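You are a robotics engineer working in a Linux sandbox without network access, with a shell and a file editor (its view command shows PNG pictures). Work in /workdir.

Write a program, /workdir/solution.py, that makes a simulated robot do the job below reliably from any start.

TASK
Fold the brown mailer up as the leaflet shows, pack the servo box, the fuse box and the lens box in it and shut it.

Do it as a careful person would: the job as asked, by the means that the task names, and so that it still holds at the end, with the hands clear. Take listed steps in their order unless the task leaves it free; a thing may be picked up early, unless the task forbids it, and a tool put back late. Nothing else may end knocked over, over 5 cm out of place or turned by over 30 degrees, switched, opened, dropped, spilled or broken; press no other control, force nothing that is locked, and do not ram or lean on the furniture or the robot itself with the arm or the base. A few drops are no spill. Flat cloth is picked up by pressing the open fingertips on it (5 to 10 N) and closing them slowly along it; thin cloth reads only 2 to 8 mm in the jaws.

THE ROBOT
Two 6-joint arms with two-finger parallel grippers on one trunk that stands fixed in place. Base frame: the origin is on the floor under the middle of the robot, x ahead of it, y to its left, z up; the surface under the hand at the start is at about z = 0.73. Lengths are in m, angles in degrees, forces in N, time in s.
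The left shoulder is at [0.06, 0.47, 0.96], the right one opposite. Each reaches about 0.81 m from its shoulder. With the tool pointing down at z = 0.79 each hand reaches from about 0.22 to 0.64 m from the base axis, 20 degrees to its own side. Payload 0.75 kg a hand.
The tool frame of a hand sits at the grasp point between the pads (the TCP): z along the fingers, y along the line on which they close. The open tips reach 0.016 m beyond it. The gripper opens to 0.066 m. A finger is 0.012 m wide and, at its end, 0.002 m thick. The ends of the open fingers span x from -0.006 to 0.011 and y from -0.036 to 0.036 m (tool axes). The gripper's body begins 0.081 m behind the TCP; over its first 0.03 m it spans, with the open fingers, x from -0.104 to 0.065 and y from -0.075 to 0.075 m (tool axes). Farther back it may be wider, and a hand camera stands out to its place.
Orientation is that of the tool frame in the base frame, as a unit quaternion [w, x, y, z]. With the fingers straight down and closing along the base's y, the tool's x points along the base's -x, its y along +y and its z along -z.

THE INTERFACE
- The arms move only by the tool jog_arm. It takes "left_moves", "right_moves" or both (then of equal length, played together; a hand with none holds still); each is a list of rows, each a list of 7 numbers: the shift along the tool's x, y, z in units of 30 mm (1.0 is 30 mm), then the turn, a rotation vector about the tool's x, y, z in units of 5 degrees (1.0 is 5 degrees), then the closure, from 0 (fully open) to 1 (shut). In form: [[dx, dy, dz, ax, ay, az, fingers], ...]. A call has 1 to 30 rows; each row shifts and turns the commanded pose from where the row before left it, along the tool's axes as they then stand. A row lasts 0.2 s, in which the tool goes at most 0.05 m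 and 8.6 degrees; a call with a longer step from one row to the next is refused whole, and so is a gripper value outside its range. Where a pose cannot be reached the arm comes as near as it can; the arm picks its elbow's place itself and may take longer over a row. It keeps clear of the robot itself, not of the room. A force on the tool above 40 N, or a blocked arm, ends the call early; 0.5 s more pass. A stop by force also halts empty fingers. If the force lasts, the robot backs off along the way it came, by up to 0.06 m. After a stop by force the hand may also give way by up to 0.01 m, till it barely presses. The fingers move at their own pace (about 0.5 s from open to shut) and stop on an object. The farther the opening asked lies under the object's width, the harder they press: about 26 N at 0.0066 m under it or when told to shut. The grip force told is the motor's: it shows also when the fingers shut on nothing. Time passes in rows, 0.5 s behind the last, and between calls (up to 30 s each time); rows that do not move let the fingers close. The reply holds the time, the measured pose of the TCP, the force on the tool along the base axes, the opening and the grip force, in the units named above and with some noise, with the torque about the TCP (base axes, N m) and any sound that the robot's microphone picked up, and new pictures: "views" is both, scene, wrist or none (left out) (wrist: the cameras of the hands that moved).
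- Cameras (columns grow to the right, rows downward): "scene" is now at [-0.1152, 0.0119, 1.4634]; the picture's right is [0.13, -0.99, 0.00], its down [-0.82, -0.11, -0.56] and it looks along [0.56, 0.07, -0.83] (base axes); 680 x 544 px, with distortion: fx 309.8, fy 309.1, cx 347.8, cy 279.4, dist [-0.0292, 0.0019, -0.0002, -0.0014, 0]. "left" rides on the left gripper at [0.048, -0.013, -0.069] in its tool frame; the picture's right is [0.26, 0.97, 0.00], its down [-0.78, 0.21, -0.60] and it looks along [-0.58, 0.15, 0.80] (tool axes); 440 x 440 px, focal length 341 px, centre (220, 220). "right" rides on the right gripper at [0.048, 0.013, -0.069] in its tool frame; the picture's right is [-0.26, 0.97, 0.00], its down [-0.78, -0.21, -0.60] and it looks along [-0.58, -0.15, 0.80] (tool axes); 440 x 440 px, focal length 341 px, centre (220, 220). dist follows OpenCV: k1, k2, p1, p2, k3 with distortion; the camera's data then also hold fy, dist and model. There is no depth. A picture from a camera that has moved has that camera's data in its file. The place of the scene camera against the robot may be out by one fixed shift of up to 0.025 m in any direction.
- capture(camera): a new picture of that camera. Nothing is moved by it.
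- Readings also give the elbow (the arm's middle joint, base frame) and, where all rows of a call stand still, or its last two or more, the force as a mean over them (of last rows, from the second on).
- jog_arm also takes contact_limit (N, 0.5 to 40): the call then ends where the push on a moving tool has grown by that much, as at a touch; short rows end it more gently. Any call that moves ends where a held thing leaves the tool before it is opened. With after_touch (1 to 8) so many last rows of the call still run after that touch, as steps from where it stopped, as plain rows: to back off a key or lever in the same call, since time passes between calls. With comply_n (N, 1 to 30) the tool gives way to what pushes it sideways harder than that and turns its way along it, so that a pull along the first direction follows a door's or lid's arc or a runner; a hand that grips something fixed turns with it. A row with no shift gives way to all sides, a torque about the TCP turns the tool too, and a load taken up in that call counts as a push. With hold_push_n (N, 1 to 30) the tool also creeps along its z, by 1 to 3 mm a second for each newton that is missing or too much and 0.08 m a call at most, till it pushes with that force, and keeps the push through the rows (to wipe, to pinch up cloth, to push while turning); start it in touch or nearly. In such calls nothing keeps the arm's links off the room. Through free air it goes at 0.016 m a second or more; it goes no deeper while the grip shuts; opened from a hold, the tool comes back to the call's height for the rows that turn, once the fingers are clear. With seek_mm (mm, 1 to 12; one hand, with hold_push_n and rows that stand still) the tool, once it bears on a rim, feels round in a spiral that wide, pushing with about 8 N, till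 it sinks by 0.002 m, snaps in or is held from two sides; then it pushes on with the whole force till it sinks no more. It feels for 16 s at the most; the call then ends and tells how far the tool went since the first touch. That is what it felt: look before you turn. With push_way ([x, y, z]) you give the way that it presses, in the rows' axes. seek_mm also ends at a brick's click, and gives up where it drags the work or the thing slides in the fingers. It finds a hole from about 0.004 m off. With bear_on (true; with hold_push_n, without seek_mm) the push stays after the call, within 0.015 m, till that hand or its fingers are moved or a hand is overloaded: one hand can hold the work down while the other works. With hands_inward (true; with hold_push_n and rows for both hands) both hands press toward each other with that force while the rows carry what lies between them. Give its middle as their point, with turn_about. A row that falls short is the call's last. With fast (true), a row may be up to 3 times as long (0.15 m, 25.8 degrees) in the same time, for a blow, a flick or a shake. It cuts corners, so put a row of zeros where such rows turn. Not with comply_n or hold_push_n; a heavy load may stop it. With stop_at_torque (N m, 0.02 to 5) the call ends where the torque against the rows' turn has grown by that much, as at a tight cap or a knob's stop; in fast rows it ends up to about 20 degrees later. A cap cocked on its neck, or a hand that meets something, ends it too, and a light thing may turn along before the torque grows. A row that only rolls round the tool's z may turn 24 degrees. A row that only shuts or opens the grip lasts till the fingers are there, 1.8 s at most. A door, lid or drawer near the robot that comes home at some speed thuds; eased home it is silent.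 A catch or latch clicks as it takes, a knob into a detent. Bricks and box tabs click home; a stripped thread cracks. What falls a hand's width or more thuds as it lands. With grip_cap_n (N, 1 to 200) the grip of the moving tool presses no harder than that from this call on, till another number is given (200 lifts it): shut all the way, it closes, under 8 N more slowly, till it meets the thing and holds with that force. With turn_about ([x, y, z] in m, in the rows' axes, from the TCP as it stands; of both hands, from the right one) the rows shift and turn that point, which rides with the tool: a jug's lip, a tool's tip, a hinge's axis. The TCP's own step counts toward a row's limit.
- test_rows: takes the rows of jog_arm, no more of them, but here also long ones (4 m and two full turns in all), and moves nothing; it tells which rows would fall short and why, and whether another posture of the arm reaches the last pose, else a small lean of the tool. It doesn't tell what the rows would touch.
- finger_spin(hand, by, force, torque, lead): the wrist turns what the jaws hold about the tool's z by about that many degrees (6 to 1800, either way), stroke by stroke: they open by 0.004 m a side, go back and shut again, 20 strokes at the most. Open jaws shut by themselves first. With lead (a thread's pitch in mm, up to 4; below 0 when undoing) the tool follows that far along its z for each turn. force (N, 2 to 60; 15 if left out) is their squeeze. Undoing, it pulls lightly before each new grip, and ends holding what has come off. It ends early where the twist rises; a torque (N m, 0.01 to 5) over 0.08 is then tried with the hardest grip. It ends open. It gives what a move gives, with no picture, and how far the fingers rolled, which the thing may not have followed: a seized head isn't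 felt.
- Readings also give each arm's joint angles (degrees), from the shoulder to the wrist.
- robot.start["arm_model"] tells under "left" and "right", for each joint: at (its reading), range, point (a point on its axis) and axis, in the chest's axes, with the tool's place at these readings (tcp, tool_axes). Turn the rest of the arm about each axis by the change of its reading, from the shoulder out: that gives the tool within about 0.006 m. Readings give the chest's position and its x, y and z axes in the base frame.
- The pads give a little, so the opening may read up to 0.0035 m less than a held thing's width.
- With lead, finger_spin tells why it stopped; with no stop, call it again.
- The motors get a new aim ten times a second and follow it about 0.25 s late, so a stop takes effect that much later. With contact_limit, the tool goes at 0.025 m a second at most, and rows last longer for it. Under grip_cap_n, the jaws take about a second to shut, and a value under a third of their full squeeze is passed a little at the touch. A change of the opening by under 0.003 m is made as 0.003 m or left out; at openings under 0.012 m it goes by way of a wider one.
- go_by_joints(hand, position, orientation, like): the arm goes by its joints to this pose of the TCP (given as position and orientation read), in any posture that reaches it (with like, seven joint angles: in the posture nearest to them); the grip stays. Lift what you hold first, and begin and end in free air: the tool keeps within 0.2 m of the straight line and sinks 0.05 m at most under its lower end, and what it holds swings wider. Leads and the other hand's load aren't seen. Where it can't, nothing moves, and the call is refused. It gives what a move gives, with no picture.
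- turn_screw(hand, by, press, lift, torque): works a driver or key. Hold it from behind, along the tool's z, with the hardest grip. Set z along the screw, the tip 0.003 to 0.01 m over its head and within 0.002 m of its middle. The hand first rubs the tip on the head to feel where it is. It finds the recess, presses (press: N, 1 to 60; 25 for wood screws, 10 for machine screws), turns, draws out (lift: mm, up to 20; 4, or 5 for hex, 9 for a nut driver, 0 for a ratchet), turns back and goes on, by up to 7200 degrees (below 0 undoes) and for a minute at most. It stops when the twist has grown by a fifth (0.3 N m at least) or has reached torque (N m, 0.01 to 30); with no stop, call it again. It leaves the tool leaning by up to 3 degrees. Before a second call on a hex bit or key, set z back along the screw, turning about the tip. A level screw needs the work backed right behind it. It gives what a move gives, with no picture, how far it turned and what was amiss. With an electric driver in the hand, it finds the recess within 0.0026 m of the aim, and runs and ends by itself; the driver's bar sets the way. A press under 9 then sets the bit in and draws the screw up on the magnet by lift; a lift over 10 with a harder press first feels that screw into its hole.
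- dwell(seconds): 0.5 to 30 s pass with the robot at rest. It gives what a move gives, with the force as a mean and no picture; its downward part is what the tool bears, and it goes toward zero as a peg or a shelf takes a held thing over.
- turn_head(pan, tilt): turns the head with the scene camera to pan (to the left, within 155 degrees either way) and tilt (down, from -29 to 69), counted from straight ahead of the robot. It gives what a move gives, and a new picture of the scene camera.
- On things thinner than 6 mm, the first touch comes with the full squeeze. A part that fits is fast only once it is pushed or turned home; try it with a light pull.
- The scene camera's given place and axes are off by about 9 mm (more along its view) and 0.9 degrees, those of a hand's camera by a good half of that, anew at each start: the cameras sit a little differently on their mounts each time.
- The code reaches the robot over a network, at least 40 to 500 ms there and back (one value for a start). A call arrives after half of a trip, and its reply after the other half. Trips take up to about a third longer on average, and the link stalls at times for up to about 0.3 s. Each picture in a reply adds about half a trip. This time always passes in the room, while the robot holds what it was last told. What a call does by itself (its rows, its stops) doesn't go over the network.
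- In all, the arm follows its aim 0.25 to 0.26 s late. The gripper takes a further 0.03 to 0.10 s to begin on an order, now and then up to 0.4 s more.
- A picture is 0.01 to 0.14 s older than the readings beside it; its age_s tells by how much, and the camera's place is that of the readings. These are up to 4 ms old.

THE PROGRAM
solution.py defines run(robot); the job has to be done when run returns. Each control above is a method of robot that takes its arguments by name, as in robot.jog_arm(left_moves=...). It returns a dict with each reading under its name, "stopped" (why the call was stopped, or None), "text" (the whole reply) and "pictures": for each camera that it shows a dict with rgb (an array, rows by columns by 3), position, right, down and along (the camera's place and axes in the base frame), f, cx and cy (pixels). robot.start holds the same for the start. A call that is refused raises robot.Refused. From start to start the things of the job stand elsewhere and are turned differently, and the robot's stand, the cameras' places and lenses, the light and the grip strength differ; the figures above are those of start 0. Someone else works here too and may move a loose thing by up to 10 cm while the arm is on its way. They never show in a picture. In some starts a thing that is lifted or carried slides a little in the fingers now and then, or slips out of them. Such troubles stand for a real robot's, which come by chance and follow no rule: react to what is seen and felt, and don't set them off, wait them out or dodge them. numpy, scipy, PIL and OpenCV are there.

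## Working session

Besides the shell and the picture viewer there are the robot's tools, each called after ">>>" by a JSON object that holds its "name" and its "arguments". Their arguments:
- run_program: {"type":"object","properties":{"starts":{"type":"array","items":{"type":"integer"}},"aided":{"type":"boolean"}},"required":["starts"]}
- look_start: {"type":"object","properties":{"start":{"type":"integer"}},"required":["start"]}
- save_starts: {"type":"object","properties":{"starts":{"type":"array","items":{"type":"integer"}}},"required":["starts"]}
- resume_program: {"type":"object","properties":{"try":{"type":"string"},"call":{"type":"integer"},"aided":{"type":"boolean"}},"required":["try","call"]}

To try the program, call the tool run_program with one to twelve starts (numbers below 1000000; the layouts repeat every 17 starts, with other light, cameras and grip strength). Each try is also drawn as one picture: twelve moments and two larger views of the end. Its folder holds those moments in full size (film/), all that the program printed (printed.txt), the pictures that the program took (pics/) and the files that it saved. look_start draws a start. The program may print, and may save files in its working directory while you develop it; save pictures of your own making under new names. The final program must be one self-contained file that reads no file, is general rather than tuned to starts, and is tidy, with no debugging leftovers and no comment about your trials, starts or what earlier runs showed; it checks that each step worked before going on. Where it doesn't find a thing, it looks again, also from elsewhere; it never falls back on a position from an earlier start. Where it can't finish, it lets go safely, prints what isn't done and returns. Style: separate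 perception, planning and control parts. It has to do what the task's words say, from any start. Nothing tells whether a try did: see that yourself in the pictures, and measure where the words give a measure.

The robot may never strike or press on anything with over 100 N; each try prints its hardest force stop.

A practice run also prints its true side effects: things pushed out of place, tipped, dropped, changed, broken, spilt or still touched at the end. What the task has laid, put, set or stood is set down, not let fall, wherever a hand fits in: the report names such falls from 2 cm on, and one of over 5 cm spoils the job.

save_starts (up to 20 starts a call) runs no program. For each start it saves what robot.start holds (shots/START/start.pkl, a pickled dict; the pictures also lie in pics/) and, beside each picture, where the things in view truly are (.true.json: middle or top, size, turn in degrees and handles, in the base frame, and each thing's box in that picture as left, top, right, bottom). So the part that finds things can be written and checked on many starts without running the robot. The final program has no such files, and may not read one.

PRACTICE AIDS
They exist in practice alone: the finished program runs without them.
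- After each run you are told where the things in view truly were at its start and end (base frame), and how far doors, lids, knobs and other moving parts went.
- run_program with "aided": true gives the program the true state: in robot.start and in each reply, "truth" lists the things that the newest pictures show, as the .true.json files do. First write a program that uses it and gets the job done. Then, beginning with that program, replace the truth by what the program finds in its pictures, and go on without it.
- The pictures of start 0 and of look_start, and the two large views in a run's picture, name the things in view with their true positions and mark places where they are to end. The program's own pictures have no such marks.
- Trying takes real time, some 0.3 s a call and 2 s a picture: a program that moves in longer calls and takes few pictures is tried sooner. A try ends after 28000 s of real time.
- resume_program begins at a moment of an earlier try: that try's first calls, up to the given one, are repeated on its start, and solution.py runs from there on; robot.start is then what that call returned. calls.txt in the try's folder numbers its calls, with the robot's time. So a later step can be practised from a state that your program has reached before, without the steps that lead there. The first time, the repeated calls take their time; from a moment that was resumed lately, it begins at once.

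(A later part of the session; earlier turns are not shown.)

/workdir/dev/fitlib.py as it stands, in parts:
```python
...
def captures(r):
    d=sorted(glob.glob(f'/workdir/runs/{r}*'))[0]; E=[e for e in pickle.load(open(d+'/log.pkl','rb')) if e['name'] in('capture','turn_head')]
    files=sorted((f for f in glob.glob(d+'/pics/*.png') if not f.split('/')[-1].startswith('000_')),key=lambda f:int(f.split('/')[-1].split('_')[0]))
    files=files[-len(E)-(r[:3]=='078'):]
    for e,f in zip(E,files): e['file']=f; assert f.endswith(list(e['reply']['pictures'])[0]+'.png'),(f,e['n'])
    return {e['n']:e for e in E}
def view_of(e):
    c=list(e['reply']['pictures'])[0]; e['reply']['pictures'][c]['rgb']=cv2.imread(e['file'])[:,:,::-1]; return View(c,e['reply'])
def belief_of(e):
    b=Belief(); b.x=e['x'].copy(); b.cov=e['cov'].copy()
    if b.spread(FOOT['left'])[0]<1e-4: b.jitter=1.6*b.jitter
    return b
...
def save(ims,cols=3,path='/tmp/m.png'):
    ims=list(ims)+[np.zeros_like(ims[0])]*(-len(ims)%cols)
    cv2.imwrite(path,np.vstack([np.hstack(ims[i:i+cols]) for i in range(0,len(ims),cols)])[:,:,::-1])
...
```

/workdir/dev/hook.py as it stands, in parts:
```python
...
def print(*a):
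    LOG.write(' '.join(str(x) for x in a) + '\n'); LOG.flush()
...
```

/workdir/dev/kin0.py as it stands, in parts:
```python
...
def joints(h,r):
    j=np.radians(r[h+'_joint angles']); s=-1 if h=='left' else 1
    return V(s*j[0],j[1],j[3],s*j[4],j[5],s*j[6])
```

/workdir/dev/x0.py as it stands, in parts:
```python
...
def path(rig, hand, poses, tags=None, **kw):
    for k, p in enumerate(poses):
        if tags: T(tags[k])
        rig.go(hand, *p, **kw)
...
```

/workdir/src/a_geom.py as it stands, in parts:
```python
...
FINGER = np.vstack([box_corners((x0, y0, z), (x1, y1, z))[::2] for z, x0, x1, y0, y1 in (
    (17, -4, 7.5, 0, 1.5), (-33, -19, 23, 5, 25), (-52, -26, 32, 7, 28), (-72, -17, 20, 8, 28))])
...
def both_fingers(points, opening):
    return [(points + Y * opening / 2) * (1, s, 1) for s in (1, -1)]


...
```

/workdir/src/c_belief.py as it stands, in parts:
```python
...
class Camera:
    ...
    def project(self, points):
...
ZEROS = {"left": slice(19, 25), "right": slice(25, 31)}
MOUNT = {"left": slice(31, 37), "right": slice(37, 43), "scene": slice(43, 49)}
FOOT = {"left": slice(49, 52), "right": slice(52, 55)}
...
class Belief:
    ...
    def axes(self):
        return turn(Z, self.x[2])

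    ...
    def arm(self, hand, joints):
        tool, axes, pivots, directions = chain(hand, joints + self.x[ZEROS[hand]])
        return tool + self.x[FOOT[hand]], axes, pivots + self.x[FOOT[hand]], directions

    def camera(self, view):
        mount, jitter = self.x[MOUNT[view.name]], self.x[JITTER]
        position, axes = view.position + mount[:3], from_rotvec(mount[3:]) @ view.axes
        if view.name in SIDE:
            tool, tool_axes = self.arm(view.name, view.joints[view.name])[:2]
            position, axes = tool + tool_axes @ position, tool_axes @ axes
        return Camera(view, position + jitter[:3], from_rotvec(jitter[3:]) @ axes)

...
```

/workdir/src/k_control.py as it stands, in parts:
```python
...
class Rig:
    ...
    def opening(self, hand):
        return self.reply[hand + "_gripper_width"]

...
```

```bash
cd /workdir; dev/L 079_start0 288 382 190 | grep -v "near\|nip" ; dev/L 079_start0 318 346 190 | grep nip
```

```text
#288 SIGHT make_room/check_boxes/inspect left lens True 442,361,64 true 447,362,739,-115
== 288 t=688 fold the front part M281,15,2 b=76 ri=26
== 288 t=688 tow the mailer M281,15,2 b=76 ri=26
#289 tow/go_home/travel l:7,388,213 e-1,2,0 F6,-0,2 w65.9/0 | M281,15,2 b=76 ri=26
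#290 go_home/travel/retire r:1,-180,72 e-1,1,-4 F4,3,-4 w66.0/0 | M281,14,2 b=75 ri=26
#291 tow/go_home/travel r:-21,-412,211 e-1,1,-2 F-1,1,-4 w66.0/0 | M281,14,2 b=76 lw=6 li=19 ri=26
#292 bear_on/approach/travel l:-0,169,84 e-2,2,-0 F2,1,2 w4.6/0 | M281,14,2 b=75 lw=6 li=19
#294 LOOK tow/bear_on/approach left 0.9s dP-6.3,-0.6,0.1 
#295 tow/bear_on/approach l:-3,137,13 e-3,2,-0 F-3,4,5 w4.6/0 | M281,14,2 b=75 lw=6 li=19
#296 tow/bear_on/land l:0,134,4 e-2,1,-1 F-3,2,4 w4.6/0 | M281,14,2 b=75 lw=6 li=19
#297 tow/bear_on/press l:1,135,2 e-2,2,-3 F1,-3,4 w4.6/0 | M281,14,2 b=75 lw=6 li=19
#298 tow/bear_on/press l:1,135,2 e-2,2,-3 F-1,-1,13 w4.6/0 | M281,15,2 b=75 lw=6 li=19
#299 bear_on/approach/travel r:-2,-166,81 e-1,1,-3 F-2,-4,2 w4.9/0 | M281,15,2 b=75 lw=6 li=19 ri=26
#301 LOOK tow/bear_on/approach right 1.0s dP-6.1,-0.4,-0.1 
#302 tow/bear_on/approach r:-0,-136,10 e-0,-1,-3 F-4,-5,2 w4.9/0 | M281,15,2 b=75 li=19 ri=26
#303 tow/bear_on/land r:-0,-133,4 e-1,1,-1 F-4,-3,7 w4.9/0 | M281,15,2 b=75 lw=6 li=19 ri=26
#304 tow/bear_on/press r:-0,-132,4 e-0,2,-1 F1,1,7 w5.1/0 | M281,15,2 b=75 lw=6 li=19 ri=26
#305 tow/bear_on/press r:-0,-132,3 e-1,2,-2 F1,0,15 w5.1/1 | M281,15,2 b=75 lw=6 li=19 ri=26
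#306 keep_in_place/tow l:-67,137,2 e-2,3,-0 F-12,4,18 w4.8/0 r:-61,-131,3 e0,1,-0 F-13,-6,21 w5.3/0 | M321,17,2 b=72 lw=6 li=19 ri=26
#307 keep_in_place/tow l:-33,135,2 e-2,3,-0 F-12,5,19 w4.8/0 r:-30,-133,3 e1,0,-0 F-12,-6,20 w5.5/2 | M354,15,1 b=71 lw=6 li=19 ri=26
#308 keep_in_place/tow l:-8,135,2 e-0,3,-0 F-12,6,19 w4.7/0 r:-9,-133,3 e2,0,-0 F-12,-5,18 w5.5/1 | M377,15,0 b=71 lw=6 li=19 ri=26
#309 keep_in_place/tow l:2,135,2 e0,4,-0 F-12,6,20 w4.7/0 r:-0,-133,3 e2,-1,-0 F-12,-6,19 w5.5/1 | M386,15,0 b=71 lw=6 li=19 ri=26
#310 keep_in_place/tow l:1,135,2 e-0,-0,0 F4,-2,13 w4.7/0 r:-1,-133,3 e-0,0,0 F-0,-2,16 w5.5/1 | M386,15,0 b=71 lw=6 li=19 ri=26
#311 keep_in_place/tow/retire l:-0,171,74 e-2,4,1 F5,-2,-5 w4.6/0 | M386,15,0 b=71 lw=6 li=19 ri=26
#312 keep_in_place/tow/retire r:-1,-164,74 e-1,1,0 F4,4,-5 w4.9/0 | M385,15,0 b=71 lw=6 li=19 ri=26
#315 LOOK keep_in_place/tow left,right 1.3s dP-5.7,-0.2,-0.2 
#316 bear_on/approach/travel r:-0,-182,83 e-0,-0,-1 F6,4,-3 w66.0/0 | M385,15,0 b=71 lw=6 li=19 ri=26
#318 LOOK anchor/bear_on/approach right 1.0s dP-5.4,0.0,-0.2 
#319 anchor/bear_on/approach r:-1,-150,12 e-1,-0,-1 F-4,-3,4 w66.0/0 | M385,15,0 b=71 lw=6 li=19 ri=26
#320 anchor/bear_on/land r:1,-148,4 e-0,1,-1 F-5,-5,5 w65.9/0 | M385,15,0 b=71 lw=6 li=19 ri=26
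#321 anchor/bear_on/press r:1,-149,3 e0,1,-2 F4,2,12 w66.0/0 | M385,15,0 b=71 lw=6 li=19 ri=26
#322 anchor/bear_on/press r:1,-149,3 e0,1,-2 F2,2,24 w66.0/0 | M385,15,0 b=71 lw=6 li=19 ri=26
#323 keep_in_place/anchor r:2,-149,3 e0,1,-2 F-5,-2,22 w66.0/0 | M385,15,0 b=71 lw=6 li=19 ri=26
#324 keep_in_place/anchor r:2,-149,3 e1,1,-2 F-5,-3,21 w66.0/0 | M385,15,0 b=71 lw=6 li=19 ri=26
#325 keep_in_place/anchor r:3,-149,3 e1,1,-2 F-5,0,20 w66.0/0 | M385,15,0 b=71 lw=6 li=19 ri=26
While trying to fold the front part: a move was cut short (stopped in row 6 (left hand): the force on the tool passed its limit at 40 N (the readings are from after the stop); the commanded 
#339 let_go/grip l:-64,-29,7 e-1,-2,4 F2,-2,-4 w9.7/0 | M385,15,0 b=71 ri=26
#340 let_go/back_out l:-24,-7,56 e3,-2,10 F0,0,-5 w10.0/0 | M385,15,0 b=62 ri=26
#341 let_go/jump | M385,15,0 b=62 ri=26
#342 let_go/grip r:4,-149,5 e1,1,1 F0,-0,-3 w66.0/0 | M385,15,0 b=62 ri=26
#343 let_go/back_out r:7,-178,61 e3,3,6 F5,4,-5 w66.0/0 | M385,15,0 b=62 ri=26
#344 let_go/travel r:-110,-415,216 e0,0,3 F5,2,1 w66.0/0 | M385,15,0 li=19 ri=26
#345 let_go/jump | M385,15,0 li=19 ri=26
#346 LOOK   1.0s dP-5.6,0.1,-0.2 t=-2~4 lbe=3~4 lw=3~4 rbe=-1~4 rw=-1~4 
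== 346 t=808 fold the front part M385,15,0 li=19 ri=26
#347 bear_on/approach/travel r:-1,-183,84 e-0,-1,-0 F-4,-4,2 w66.0/0 | M385,15,0 b=62 ri=26
#349 LOOK anchor/bear_on/approach right 1.3s dP-5.7,0.8,0.0 l=3~2(0)! t=-4~4(1)! lbe=4~3 
#350 anchor/bear_on/approach r:-1,-151,13 e-1,-1,-0 F-3,-4,3 w66.0/0 | M385,15,0 b=62 ri=26
#351 anchor/bear_on/land r:0,-150,4 e-1,-1,-1 F-4,-3,4 w66.0/0 | M385,15,0 b=62 ri=26
#352 anchor/bear_on/press r:-0,-149,3 e-1,-0,-2 F2,2,8 w66.0/0 | M385,15,0 b=62 ri=26
#353 anchor/bear_on/press r:-2,-150,3 e-3,-0,-2 F-2,-0,21 w66.0/0 | M384,15,0 b=62 ri=26
#354 keep_in_place/anchor r:-0,-149,3 e-1,-0,-2 F-4,-1,20 w66.0/0 | M384,15,0 b=62 ri=26
#378 LOOK  left 2.0s dP-5.3,1.9,0.1 l=5~2(0)! t=-5~3 lbe=5~3(0)! 
#379 retire l:-89,-8,78 e-0,1,-1 F4,-7,-4 w66.0/0 | M384,15,0 b=62 ri=26
#380 measure/travel l:-96,148,72 e-0,2,-0 F5,-4,-4 w66.0/0 | M384,15,0 b=62 li=19 ri=26
#382 LOOK measure left 1.4s dP-3.9,0.8,0.2 t=-6~3 lbe=6~3(0)! 
== 382 t=886 fold the front part M384,15,0 b=62 li=19 ri=26
RESULT STOPPED in raise the front wall: fold the front part t=886 cpu=86 M384,15,0 b=62 li=19 ri=26
#326 nip/approach/travel l:-57,46,77 e34,56,-10 F-5,6,3 w65.7/0 | M385,15,0 b=71 ri=26
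#327 nip/approach/travel l:-91,-7,86 e-2,2,-0 F-3,7,2 w65.7/0 | M385,15,0 b=71 ri=26
#329 LOOK nip/approach left 1.4s dP-5.5,0.6,0.0 
#330 nip/approach l:-90,-33,13 e-4,2,1 F-4,6,3 w65.7/0 | M385,15,0 b=71 ri=26
#331 nip/land l:-85,-35,5 e-2,3,1 F-5,6,3 w65.7/0 | M385,15,0 b=71 ri=26
#332 nip/press l:-86,-33,1 e-3,5,-3 F1,-1,7 w65.7/0 | M385,15,0 b=71 ri=26
#333 nip/press l:-87,-31,1 e-4,6,-3 F4,-7,14 w66.0/0 | M385,15,0 b=71 ri=26
#334 nip l:-87,-28,1 e-4,7,-3 F6,-11,7 w60.6/2 | M384,15,0 b=71 ri=26
#335 nip/grip l:-88,-26,1 e-5,9,-3 F3,-5,8 w55.5/4 | M384,15,0 b=71 ri=26
#336 nip l:-75,-26,3 e6,9,-5 F2,2,16 w26.1/2 | M384,15,0 b=71 ri=26
#337 nip l:-65,-24,2 e0,10,-9 F-2,5,18 w0.0/12 | M384,15,0 b=71 ri=26
#338 nip l:-63,-27,3 e-9,7,-4 F1,-1,2 w0.0/11 | M384,15,0 b=71 ri=26 !! stopped in row 6 (left hand): the force on the tool passed its limit at 40 N (the readings are from after the 
```

```bash
cd /workdir; dev/L 079_start8 68 88 260; dev/L 079_start8 208 219 260
```

```text
#68 make_room/park/transfer r:264,-236,77 e-1,-2,-0 F-1,-0,-4 w41.2/0 | M274,84,-12 
#69 SIGHT make_room/park/transfer right servo True 486,-199,0 true 485,-197,739,-180
#70 tow/go_home/travel r:92,-478,212 e-0,-1,-1 F4,2,1 w65.9/0 | M274,84,-12 
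#71 bear_on/approach/travel l:-7,166,83 e-1,0,-1 F-1,0,2 w3.1/0 | M274,84,-12 
#73 LOOK tow/bear_on/approach left 0.9s dP0.8,0.5,0.0 
#74 tow/bear_on/approach l:-1,135,12 e-1,-0,-1 F-3,3,3 w3.1/0 | M274,84,-12 
#75 tow/bear_on/land l:-0,135,4 e-1,-1,-1 F-4,2,4 w3.1/0 | M274,84,-12 
#76 tow/bear_on/press l:1,135,4 e0,-0,-1 F3,-4,4 w2.9/0 | M275,84,-12 
#77 tow/bear_on/press l:1,136,3 e-0,0,-1 F-1,-2,15 w2.9/0 | M274,84,-12 
#78 bear_on/approach/travel r:15,-147,87 e-2,1,-2 F-4,-6,1 w4.1/0 | M274,84,-12 
#80 LOOK tow/bear_on/approach right 3.3s dP0.6,0.5,0.2 missed ['rfe']
#81 tow/bear_on/approach r:0,-136,10 e-0,-1,-3 F-3,-5,4 w4.1/0 | M274,84,-12 
#82 tow/bear_on/land r:0,-134,5 e0,-0,0 F-2,-7,8 w3.6/0 | M274,84,-12 
#83 tow/bear_on/press r:1,-134,5 e0,-0,0 F1,-1,12 w3.4/0 | M274,84,-12 
#84 tow/bear_on/press r:1,-134,5 e0,-0,-0 F2,2,16 w2.9/0 | M274,84,-12 
#85 tow/tow l:30,180,4 e5,3,0 F1,11,18 w2.9/0 r:-7,-92,5 e2,-1,-0 F2,7,8 w3.1/0 | M273,61,-8 
#86 tow/tow l:12,158,4 e4,5,0 F1,8,13 w2.9/0 r:-5,-115,5 e1,-4,0 F1,7,6 w3.4/0 | M266,39,-5 
#87 tow/tow l:7,146,4 e7,7,0 F3,13,16 w3.1/0 r:-0,-126,5 e2,-2,-0 F0,5,10 w2.8/0 | M266,29,-3 
   near l:plate=3
#88 tow/tow l:3,140,4 e8,12,1 F2,8,13 w2.9/0 r:-0,-131,5 e1,0,-0 F2,6,6 w3.4/0 | M264,24,-2  !! left hand out of reach, approached as far as the arm can: row 1 (row 1: the arm would meet the robot's body; s
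While trying to tow the blank: a move was cut short (out of reach).
#209 LOOK anchor/bear_on/approach right 0.9s dP0.0,-0.1,-0.0 
   near r:plate=0
#210 anchor/bear_on/approach r:0,-161,40 e-0,-11,27 F-3,-4,3 w65.9/0 | M263,20,-2 lw=22 li=20 ri=20 !! right hand out of reach, approached as far as the arm can: row 4 (row 4: the arm would meet the robot's body; 
While trying to fold the back part: a move was cut short (out of reach).
#211 let_go/grip l:78,216,110 e2,-1,7 F3,-4,-3 w65.9/0 | M263,20,-2 lw=22 li=20 ri=20
#212 let_go/back_out l:51,219,165 e1,2,8 F1,0,-5 w65.9/0 | M263,20,-2 li=20 ri=20
#213 let_go/travel l:-9,381,218 e1,1,5 F4,-2,2 w65.9/0 | M263,20,-2 ri=20
#214 let_go/jump | M263,20,-2 ri=20
   near r:plate=4
#215 let_go/grip r:2,-159,41 e1,2,1 F1,0,-1 w65.9/0 | M263,20,-2 ri=20
#216 let_go/back_out r:2,-190,95 e2,2,4 F4,4,-2 w65.9/0 | M263,20,-2 ri=20
#217 let_go/travel r:22,-419,214 e-1,-0,1 F-0,1,-4 w65.9/0 | M263,20,-2 li=20 ri=20
#218 let_go/jump | M263,20,-2 li=20 ri=20
#219 LOOK   0.3s dP-1.5,-0.6,0.1 
== 219 t=436 fold the back part M263,20,-2 li=20 ri=20
```

```bash
cd /workdir; cat > /tmp/t2.py <<'E'
import sys; sys.path.insert(0,'/workdir/dev')
from fitlib import *
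ims=[]
for run,hand in (('079_start0','left'),('079_start0','right'),('079_start4','left'),('079_start4','right'),('079_start7','left'),('079_start7','right')):
    C=captures(run)
    es=[e for e in C.values() if hand in e['reply']['pictures'] and e['n']>170 and e['reply'][hand+'_gripper_width']>0.06]
    e=es[0]; v=view_of(e); b=belief_of(e); cam=b.camera(v); tool,axes=b.arm(hand,v.joints[hand])[:2]
    im=cv2.resize(v.rgb,None,fx=1.5,fy=1.5,interpolation=cv2.INTER_CUBIC)
    for part in both_fingers(FINGER[:8],v.opening[hand]):
        p=((cam.project(tool+part@axes.T)+0.5)*1.5-0.5)*16
        cv2.polylines(im,[cv2.convexHull(p.astype(np.int32))],True,(255,0,0),1,cv2.LINE_AA,4)
    print(run,hand,e['n'],(1000*b.x[MOUNT[hand]][:3]).round(1),np.degrees(b.x[MOUNT[hand]][3:]).round(2),(1000*b.x[FOOT[hand]]).round(1),np.degrees(b.x[ZEROS[hand]]).round(1))
    ims.append(im)
save(ims,3)
E
python3 /tmp/t2.py
```

```text
079_start0 left 199 [ 5.7  5.4 -2.3] [ 0.64 -0.23 -0.09] [ 0.3  4.  -1.1] [ 0.8 -0.  -0.1 -2.8  1.9  0.5]
079_start0 right 194 [ 0.6 -1.2  3.8] [-0.16 -0.06  0.01] [ 1.  -2.7 -0.6] [-1.  -0.1 -0.1  3.5  2.  -2. ]
079_start4 left 185 [ 3.7 -6.2 -6.5] [-0.42  0.17  0.04] [-2.2  0.9 -0.1] [ 0.8  0.1 -0.2 -1.6 -1.1  1.4]
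079_start4 right 188 [ 4.5 -3.1 -4.7] [ 0.16 -0.28  0.04] [ 2.2 -0.5  0. ] [-1.2 -0.   0.1  2.4  0.  -2. ]
079_start7 left 174 [ 0.7 -5.6 -0.3] [-0.42 -0.79  0.04] [ 1.4 -1.7  0.9] [-0.2  0.3  0.2  2.8  0.2 -0.8]
079_start7 right 178 [-1.6 -0.9  8.1] [ 0.06 -0.14 -0.04] [-1.   1.9  0.9] [-0.2  0.3 -0.   0.6 -1.9 -1.8]
```

View /tmp/m.png

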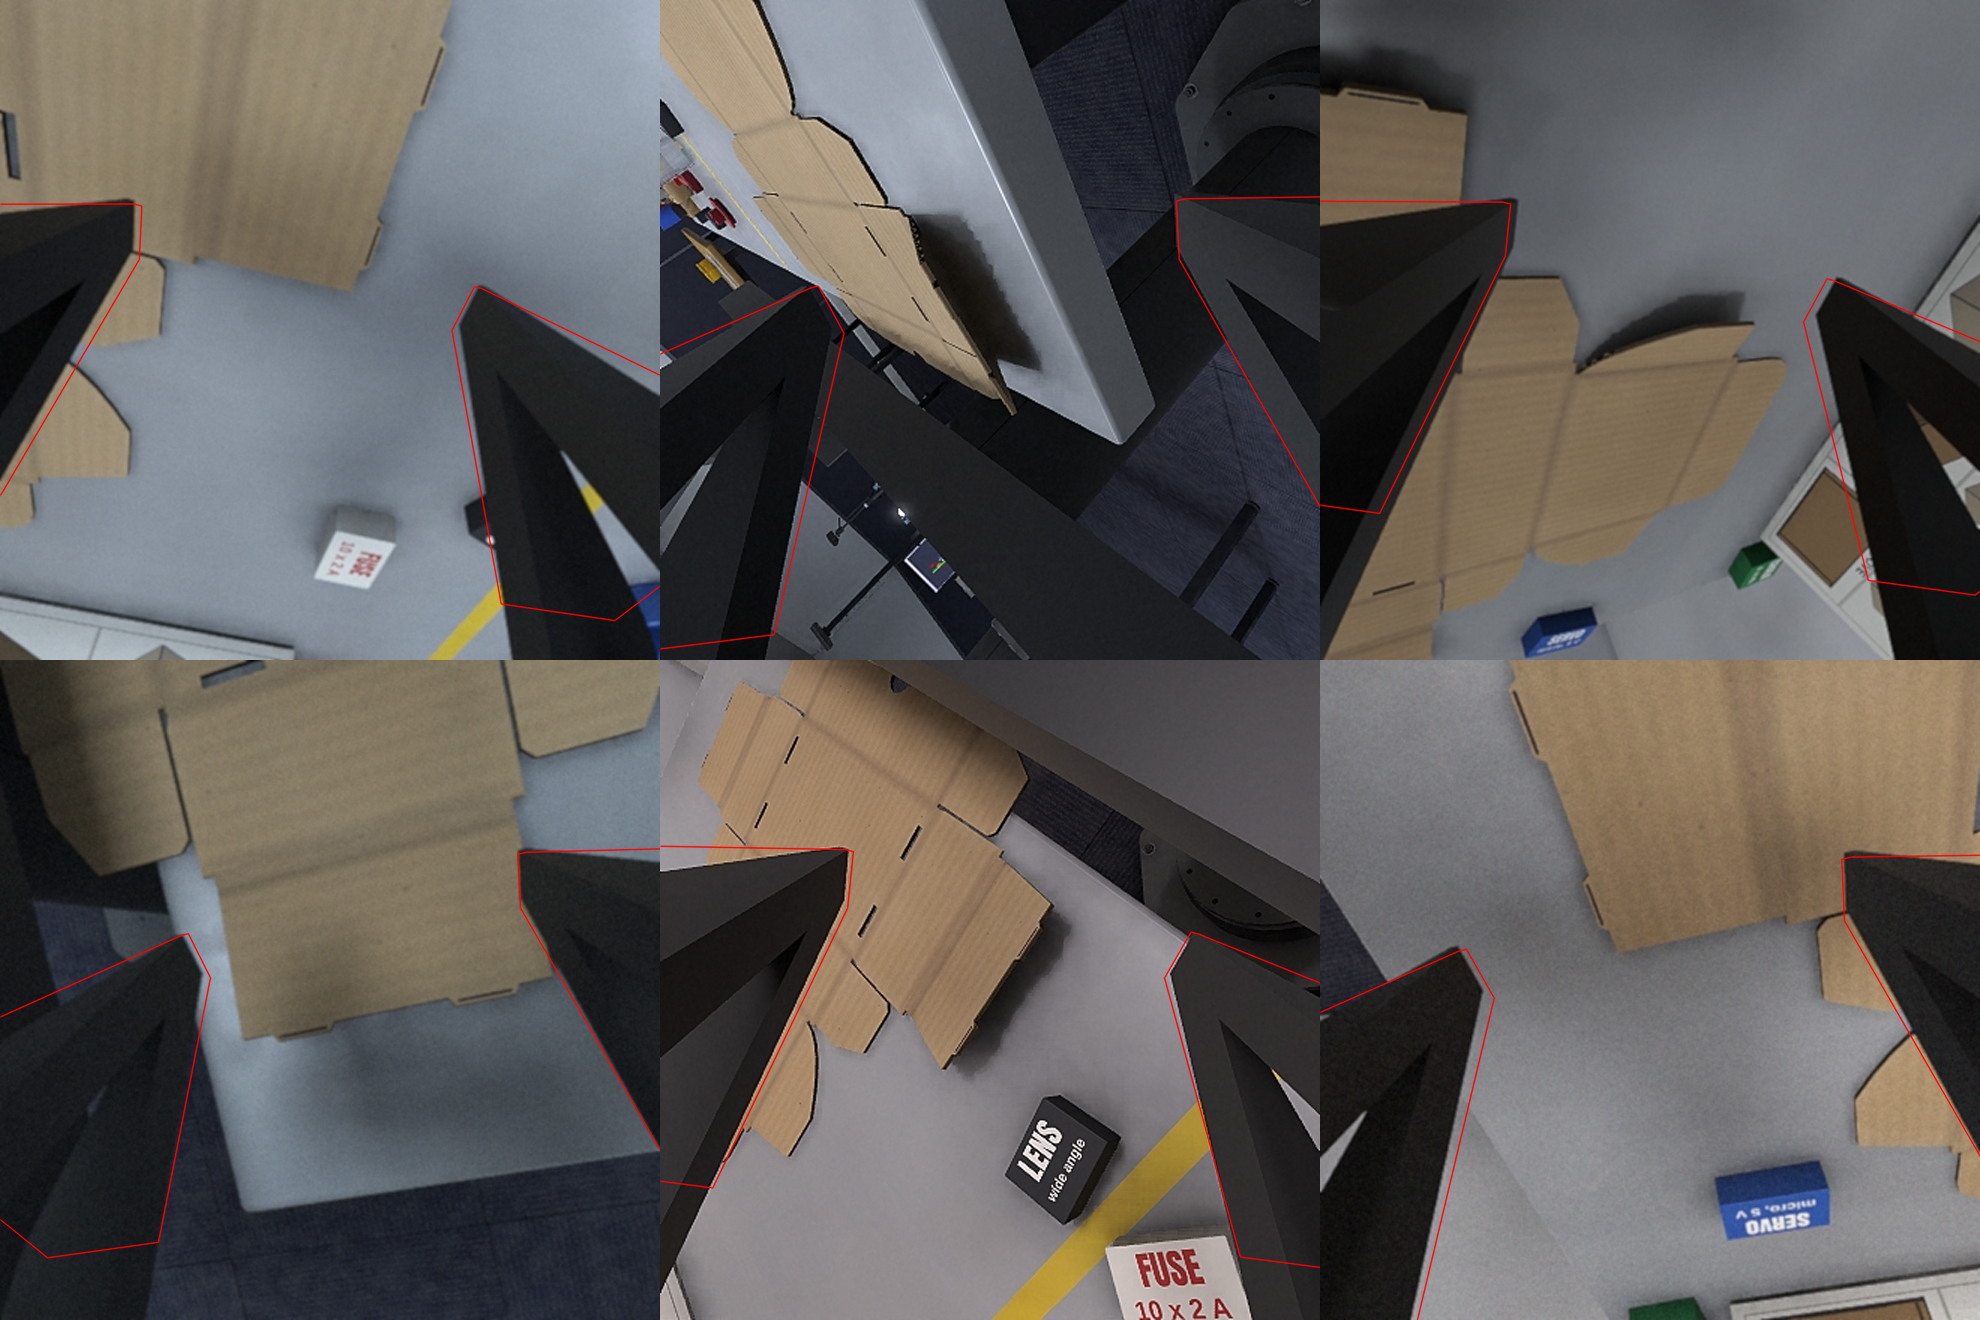

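```bash
cd /workdir; for s in 0 4 7 8; do echo "-- $s"; dev/L 079_start$s 0 200 | grep LOOK | awk '{printf "%s:", $1; for(i=3;i<=NF;i++) if($i ~ /^dP|unseen|missed|!/) printf "%s ", $i; printf "| "}'; echo; done
```

```text
-- 0
#6:dP0.9,-5.8,0.1 | #9:dP-0.5,-4.2,0.3 | #12:dP-3.6,-3.6,0.3 | #15:dP-3.8,-3.7,0.3 | #18:dP-4.6,-2.5,0.3 | #21:dP-4.8,-2.7,0.3 | #25:dP-5.4,-0.3,0.4 | #28:dP-6.3,0.5,0.3 | #31:dP-7.7,1.0,0.2 | #34:dP-7.4,1.4,0.2 | #37:dP-7.2,0.4,0.3 | #40:dP-6.9,0.7,0.3 | #87:dP-6.2,0.6,0.2 | #94:dP-5.8,0.5,0.2 | #108:dP-5.8,0.1,-0.0 | #118:dP-6.1,0.0,-0.0 | #125:dP-6.0,-0.4,0.1 | #139:dP-6.4,0.1,-0.1 | #142:dP-6.4,0.2,-0.2 | #145:dP-6.6,-0.2,-0.1 | #149:dP-6.5,0.1,-0.2 | #154:dP-6.5,-0.1,-0.1 | #157:dP-6.7,-0.1,-0.1 | #161:dP-6.1,-0.1,-0.1 | #170:dP-7.3,-1.4,-0.0 | #194:dP-6.3,2.9,0.2 ri=24~0(27)! | #199:dP-6.9,1.8,-0.1 ri=24~1(27)! | 
-- 4
#6:dP3.6,2.1,0.3 | #9:dP6.5,-1.3,0.1 | #12:dP8.3,1.0,-0.1 | #15:dP8.3,1.2,-0.2 | #18:dP7.6,1.7,-0.2 | #21:dP7.2,0.7,-0.1 | #25:dP5.7,2.2,-0.1 | #28:dP4.7,1.9,-0.1 | #31:dP4.9,1.0,-0.1 | #34:dP4.8,0.5,-0.1 | #37:dP4.5,-0.1,-0.1 | #40:dP4.5,0.2,-0.2 | #58:dP4.2,-0.6,-0.3 | #65:dP4.5,0.3,-0.2 | #79:dP3.2,-0.1,-0.1 | #82:dP3.4,-0.4,-0.2 | #85:dP3.4,-0.5,-0.1 | #89:dP3.6,-0.4,-0.2 | #94:dP3.8,-0.5,-0.1 | #97:dP3.7,-0.4,-0.1 | #101:dP3.7,-0.6,-0.1 | #107:dP2.4,-0.9,0.1 | #131:dP3.3,1.4,0.1 | #136:dP2.6,0.1,-0.3 | #159:dP2.6,-1.6,0.1 missed | #162:dP2.9,-1.1,0.1 | #185:dP4.8,-2.2,0.0 | #188:dP3.8,-0.7,-0.2 | #196:dP3.9,0.0,-0.1 | 
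-- 7
#6:dP4.3,10.5,-0.0 | #9:dP4.9,3.9,-0.0 | #12:dP3.3,5.5,-0.1 | #15:dP2.8,6.2,0.0 | #18:dP2.4,6.1,0.0 | #21:dP2.1,5.3,0.0 | #26:dP2.0,4.2,-0.1 | #29:dP2.6,5.0,-0.0 | #32:dP5.4,4.1,0.3 | #35:dP6.3,4.0,0.3 | #38:dP5.5,3.0,0.3 | #41:dP5.3,3.0,0.3 | #73:dP5.3,2.4,0.3 | #80:dP4.3,3.7,0.3 | #94:dP4.0,3.5,0.1 | #102:dP4.2,3.2,0.2 | #109:dP3.8,3.6,0.1 | #123:dP3.5,3.4,0.1 | #126:dP3.8,2.8,0.0 | #129:dP3.6,2.8,0.1 | #133:dP3.7,2.9,0.0 | #138:dP3.8,3.1,-0.0 | #141:dP3.6,3.1,-0.0 | #145:dP3.8,3.1,0.0 | #151:dP2.5,2.6,0.0 | #174:dP2.9,1.2,0.4 missed | #178:dP2.5,1.9,0.7 | 
-- 8
#6:dP10.5,3.1,0.3 | #9:dP7.6,-0.9,0.6 | #12:dP5.8,0.2,0.2 | #15:dP6.6,1.6,0.3 | #18:dP5.5,3.3,0.3 | #21:dP5.4,2.6,0.4 | #26:dP0.7,1.4,-0.1 | #29:dP-0.7,1.7,-0.3 | #32:dP1.1,1.0,-0.0 | #35:dP0.5,1.4,-0.1 | #38:dP0.6,1.1,-0.1 | #41:dP0.8,1.3,-0.1 | #73:dP0.8,0.5,0.0 | #80:dP0.6,0.5,0.2 missed | #97:dP-1.7,-0.3,0.2 | #100:dP-0.5,0.0,-0.1 | #103:dP-0.6,-0.7,-0.0 | #107:dP-0.1,-0.3,-0.0 | #112:dP0.1,-0.0,-0.0 | #115:dP-0.1,0.2,-0.0 | #119:dP0.1,-0.2,-0.0 | #128:dP-1.5,0.1,0.1 | #152:dP-1.7,3.7,-0.3 | #157:dP-1.1,1.8,-0.2 | #180:dP-0.2,-0.6,0.1 | #183:dP-0.2,-0.4,0.1 | 
```

```bash
cd /workdir; dev/L 079_start4 283 319 150 | grep -v "near\|travel" | cut -d'|' -f1,2 | sed 's/ li=.*//; s/ lw=.*//; s/ ri=.*//'; dev/L 079_start7 306 369 150 | grep "nip\|curl"| sed 's/ li=.*//; s/ lw=.*//; s/ ri=.*//'; dev/L 079_start0 355 378 150 | sed 's/ li=.*//; s/ lw=.*//; s/ ri=.*//'
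```

```text
#285 LOOK nip/approach left 1.4s dP5.1,-1.3,-0.0
#286 nip/approach l:-87,-33,15 e-1,2,3 F-4,6,3 w66.0/0 | M374,-1,1 b=69
#287 nip/land l:-86,-36,7 e-0,1,3 F-3,6,4 w66.0/0 | M374,-1,1 b=69
#288 nip/press l:-86,-35,4 e-1,2,0 F4,-5,7 w65.6/0 | M374,-1,1 b=69
#289 nip/press l:-86,-34,4 e-1,3,0 F6,-10,13 w66.0/0 | M374,-1,1 b=69
#290 nip l:-86,-32,4 e-3,3,0 F6,-12,11 w60.8/3 | M374,-1,1 b=69
#291 nip/grip l:-87,-31,4 e-4,4,0 F3,-10,13 w58.4/6 | M374,-1,1 b=69
#292 nip l:-87,-30,8 e-5,5,-0 F-3,5,22 w57.2/10 | M374,-1,1 f=6 b=69
#293 nip l:-76,-30,11 e4,5,-5 F2,-3,14 w35.0/0 | M374,-1,1 b=69
#294 nip l:-60,-27,5 e6,8,-13 F-2,0,14 w0.0/13 | M373,-1,1 f=2 b=69
#295 nip l:-61,-28,5 e-8,7,-1 F1,-1,10 w0.0/14 | M373,-1,1 f=2 b=69
#296 nip l:-84,-31,5 e2,4,0 F5,-6,-2 w65.6/0 | M375,-1,1 f=3 b=69
#297 nip/press l:-85,-30,4 e1,5,0 F3,-4,10 w66.0/0 | M375,-1,1 f=3 b=69
#298 nip/press l:-86,-30,4 e1,5,0 F7,-8,16 w66.0/0 | M375,-1,1 f=3 b=69
#299 nip/grip l:-85,-28,4 e1,6,0 F4,-5,18 w61.6/8 | M375,-1,1 f=4 b=69
#300 nip l:-84,-28,8 e-0,7,-0 F-2,5,20 w61.0/8 | M375,-1,1 f=10 b=69
#301 nip l:-81,-28,16 e1,7,-1 F-6,9,23 w60.0/9 | M375,-1,1 f=26 b=69
#302 nip l:-77,-28,23 e-1,6,-3 F-9,12,24 w56.8/7 | M375,-1,1 f=44 b=69
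#303 nip l:-85,-29,14 e-4,6,-1 F2,-4,9 w56.0/4 | M375,-1,1 f=22 b=69
#304 nip l:-89,-32,4 e-3,3,0 F3,-6,-0 w66.0/0 | M375,-1,1 f=19 b=69
#306 LOOK  left 2.3s dP5.0,-1.0,0.1 
#307 curl_front l:-81,-34,14 e2,1,7 F-4,6,2 w66.0/0 | M375,-1,1 f=19 b=69
#308 curl_front l:-81,-35,8 e-3,-0,2 F-12,8,5 w66.0/0 | M375,-1,1 f=13 b=69
#309 curl_front l:-73,-33,30 e2,2,1 F-6,0,-5 w48.8/2 | M385,-3,-1 f=36 b=69
#310 curl_front l:-65,-33,41 e0,2,1 F-8,1,-2 w34.2/3 | M387,-4,-2 f=54 b=69
#311 curl_front l:-39,-33,48 e8,2,5 F-9,6,3 w22.6/2 | M388,-4,-2 f=87 b=69
#312 curl_front l:-24,-33,45 e8,3,4 F-9,4,4 w22.6/1 | M388,-4,-2 f=105 b=69
#313 curl_front l:-12,-33,34 e5,2,4 F-7,4,6 w22.4/2 | M388,-4,-2 f=129 b=69
#314 curl_front/wait | M388,-4,-2 f=131 b=69
#315 curl_front l:-65,-33,44 e1,2,1 F5,-9,-4 w22.0/0 | M388,-4,-2 f=77 b=69
#316 retire l:-65,-6,118 e-0,3,1 F3,-7,-3 w22.0/0 | M388,-4,-2 f=77 b=69
#319 LOOK measure left 4.6s dP4.8,-1.3,-0.1 
== 319 t=638 STEP turn the ears in M388,-4,-2 f=77 b=69
== 319 t=638 fold the left back ear part M388,-4,-2 f=77 b=69
#307 LOOK nip/approach right 1.5s dP4.5,3.7,0.1 
#308 nip/approach r:-87,34,13 e-1,-1,1 F-3,-5,3 w66.1/0 | M375,-71,0 b=70
#309 nip/land r:-87,36,6 e-2,-0,2 F-4,-4,3 w66.1/0 | M375,-71,0 b=70
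#310 nip/press r:-88,35,4 e-2,-1,-0 F3,4,7 w65.5/0 | M375,-71,0 b=70
#311 nip/press r:-88,35,4 e-3,-1,-0 F3,3,17 w66.1/0 | M375,-71,0 b=70
#312 nip r:-86,34,4 e-3,-1,-0 F-1,0,20 w60.6/2 | M374,-71,0 b=70
#313 nip/grip r:-86,34,4 e-3,-1,-0 F-1,-2,22 w60.3/6 | M374,-71,0 b=70
#314 nip r:-86,34,7 e-3,-1,-1 F-2,-0,18 w59.7/10 | M374,-71,0 f=6 b=70
#315 nip r:-75,30,11 e6,-5,-6 F2,2,9 w34.2/1 | M374,-71,-1 b=70
#316 nip r:-64,26,4 e2,-8,-14 F-5,-5,14 w0.0/0 | M373,-72,-1 b=70
#317 nip r:-63,29,5 e-10,-6,-2 F-2,-2,10 w0.0/0 | M373,-72,-1 b=70
#318 nip r:-86,32,4 e0,-3,0 F5,5,-3 w65.8/0 | M374,-71,-1 b=70
#319 nip/press r:-87,31,4 e-1,-4,-0 F4,4,8 w66.1/0 | M374,-71,-1 b=70
#320 nip/press r:-87,31,4 e-1,-4,-0 F4,5,15 w66.1/0 | M374,-71,-1 b=70
#321 nip/grip r:-86,30,4 e-0,-5,0 F5,5,17 w61.2/6 | M374,-71,-1 b=70
#322 nip r:-86,30,7 e-2,-5,-1 F-2,-2,17 w60.0/9 | M374,-71,-1 f=7 b=70
#323 nip r:-83,30,15 e-2,-5,-2 F-7,-7,22 w59.2/9 | M374,-71,-1 f=22 b=70
#324 nip r:-69,29,15 e6,-6,-11 F-2,-1,13 w31.9/0 | M374,-71,-1 f=7 b=70
#325 nip r:-67,25,5 e1,-10,-6 F5,2,5 w0.0/0 | M373,-71,-1 f=4 b=70
#326 nip r:-89,34,4 e-2,-1,0 F4,4,-1 w65.8/0 | M374,-71,-1 f=6 b=70
#333 nip/approach/travel r:-89,9,86 e-0,-0,-1 F-4,-6,2 w65.8/0 | M373,-71,-1 f=6 b=70
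#335 LOOK nip/approach right 1.5s dP4.4,2.8,0.1 
#336 nip/approach r:-88,33,13 e-2,-2,1 F-4,-6,3 w65.8/0 | M373,-71,-1 f=6 b=70
#337 nip/land r:-85,37,6 e-1,0,2 F-3,-4,3 w65.8/0 | M373,-71,-1 f=6 b=70
#338 nip/press r:-86,35,4 e-2,-2,-0 F1,2,6 w66.1/0 | M373,-71,-1 f=6 b=70
#339 nip/press r:-86,34,4 e-2,-3,-0 F2,5,15 w66.1/1 | M373,-71,-1 f=6 b=70
#340 nip r:-85,33,4 e-2,-1,0 F6,9,11 w61.5/4 | M373,-71,-1 f=6 b=70
#341 nip/grip r:-87,31,4 e-4,-3,0 F4,7,10 w57.1/6 | M373,-71,-1 f=7 b=70
#342 nip r:-87,32,7 e-5,-3,-1 F-3,-6,21 w56.5/12 | M373,-71,-1 f=13 b=70
#343 nip r:-84,31,14 e-4,-3,-2 F-6,-7,24 w56.0/9 | M373,-71,-1 f=28 b=70
#344 nip r:-78,31,22 e-4,-3,-3 F-9,-11,25 w56.5/11 | M373,-71,-1 f=47 b=70
#345 nip r:-85,32,14 e-5,-3,-1 F4,2,8 w56.0/4 | M373,-71,-1 f=27 b=70
#346 nip r:-90,34,4 e-4,-1,-0 F4,5,-2 w66.1/0 | M373,-71,-1 f=20 b=70
#347 nip/press r:-91,34,4 e-4,-1,-0 F0,1,13 w66.1/0 | M373,-71,-1 f=20 b=70
#348 nip/press r:-91,34,4 e-4,-1,-0 F4,4,17 w66.1/0 | M373,-71,-1 f=20 b=70
#349 nip/grip r:-85,30,4 e1,-5,0 F3,0,19 w53.9/4 | M373,-71,-1 f=19 b=70
#350 nip r:-84,30,7 e-3,-5,-0 F-6,-7,22 w52.2/9 | M373,-71,-1 f=28 b=70
#351 nip r:-82,30,14 e-4,-5,-2 F-7,-10,24 w51.6/9 | M373,-71,-1 f=43 b=70
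#352 nip r:-76,30,21 e-3,-5,-3 F-11,-14,27 w50.8/9 | M373,-71,-1 f=63 b=70
#353 nip r:-82,31,13 e-5,-4,-1 F2,3,10 w50.8/6 | M373,-71,-1 f=42 b=70
#354 nip r:-89,33,4 e-3,-2,-0 F3,4,-2 w65.5/0 | M373,-71,-1 f=30 b=70
#357 curl_front r:-78,34,7 e-1,-1,0 F-4,-4,3 w65.8/0 | M373,-71,-1 f=30 b=70
#358 curl_front r:-72,35,8 e1,-0,2 F-10,-6,4 w66.1/0 | M374,-71,-1 f=31 b=70
#359 curl_front r:-61,33,19 e9,-2,1 F-4,-0,-7 w54.8/1 | M375,-71,-1 f=53 b=70
#360 curl_front r:-57,32,32 e6,-3,-0 F-6,0,-7 w36.2/2 | M375,-71,-1,t1 f=68 b=70 lt=3
#361 curl_front r:-46,34,42 e0,-1,-0 F-10,-7,2 w22.6/2 | M375,-70,-1,t4 f=88 b=70 lt=5
#362 curl_front r:-34,33,37 e-1,-2,-3 F-12,-6,2 w22.9/3 | M378,-70,0,t2 f=105 b=70 lt=3
#363 curl_front r:-22,32,25 e-4,-3,-5 F-12,-8,5 w22.6/2 | M378,-70,0 f=132 b=70
#364 curl_front/wait | M379,-70,1 f=135 b=70
#365 curl_front r:-65,36,42 e-0,1,2 F5,5,-4 w21.7/0 | M379,-70,1 f=80 b=70
#355 nip/approach/travel l:-91,-10,86 e-2,-0,0 F-4,6,2 w65.9/0 | M384,15,0 b=62
#357 LOOK nip/approach left 1.3s dP-5.5,1.5,0.1 l=4~2(0)! t=-5~4 lbe=5~3 
#358 nip/approach l:-87,-35,12 e-1,0,0 F-4,6,3 w65.9/0 | M384,15,0 b=62
#359 nip/land l:-86,-35,4 e-1,-0,-0 F-4,7,4 w65.9/0 | M384,15,0 b=62
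#360 nip/press l:-88,-33,1 e-2,2,-3 F2,-5,7 w66.0/0 | M384,15,0 b=62
#361 nip/press l:-88,-33,0 e-3,2,-3 F5,-8,15 w66.0/1 | M384,15,0 b=62
#362 nip l:-86,-31,1 e-3,3,-3 F-1,0,18 w60.6/2 | M384,15,0 b=62
#363 nip/grip l:-86,-31,1 e-3,3,-3 F-1,-2,18 w59.7/6 | M384,15,0 b=62
#364 nip l:-86,-31,4 e-3,3,-4 F-2,3,18 w59.2/9 | M384,15,0 f=6 b=62
#365 nip l:-76,-30,8 e5,5,-8 F4,-4,12 w36.7/0 | M384,15,0 b=62
#366 nip l:-65,-25,3 e2,9,-16 F-5,7,17 w0.0/0 | M383,15,1 b=62
#367 nip l:-63,-29,2 e-9,5,-4 F1,-2,10 w0.0/0 | M383,15,1 b=62
#368 nip l:-86,-31,1 e0,4,-3 F6,-7,-4 w65.9/0 | M384,15,0 b=62
#369 nip/press l:-87,-31,1 e-0,4,-3 F3,0,10 w66.0/0 | M384,15,0 b=62
#370 nip/press l:-87,-31,1 e-1,4,-3 F3,-3,16 w66.0/0 | M384,15,0 b=62
#371 nip/grip l:-86,-30,1 e1,5,-3 F5,-5,17 w61.6/5 | M384,15,0 b=62
#372 nip l:-86,-30,5 e-1,5,-3 F-4,4,19 w60.1/10 | M384,15,0 f=7 b=62
#373 nip l:-74,-27,8 e8,8,-9 F4,-4,11 w29.6/0 | M384,15,1 b=62
#374 nip l:-65,-24,2 e-1,10,-14 F-8,12,21 w0.0/15 | M383,15,1 b=62
#375 nip l:-63,-29,2 e-9,5,-4 F1,-1,11 w0.0/16 | M383,15,1 b=62
#376 nip l:-86,-31,1 e1,4,-3 F4,-5,-3 w66.0/0 | M384,15,0 b=62
#378 LOOK  left 2.0s dP-5.3,1.9,0.1 l=5~2(0)! t=-5~3 lbe=5~3(0)! 
```

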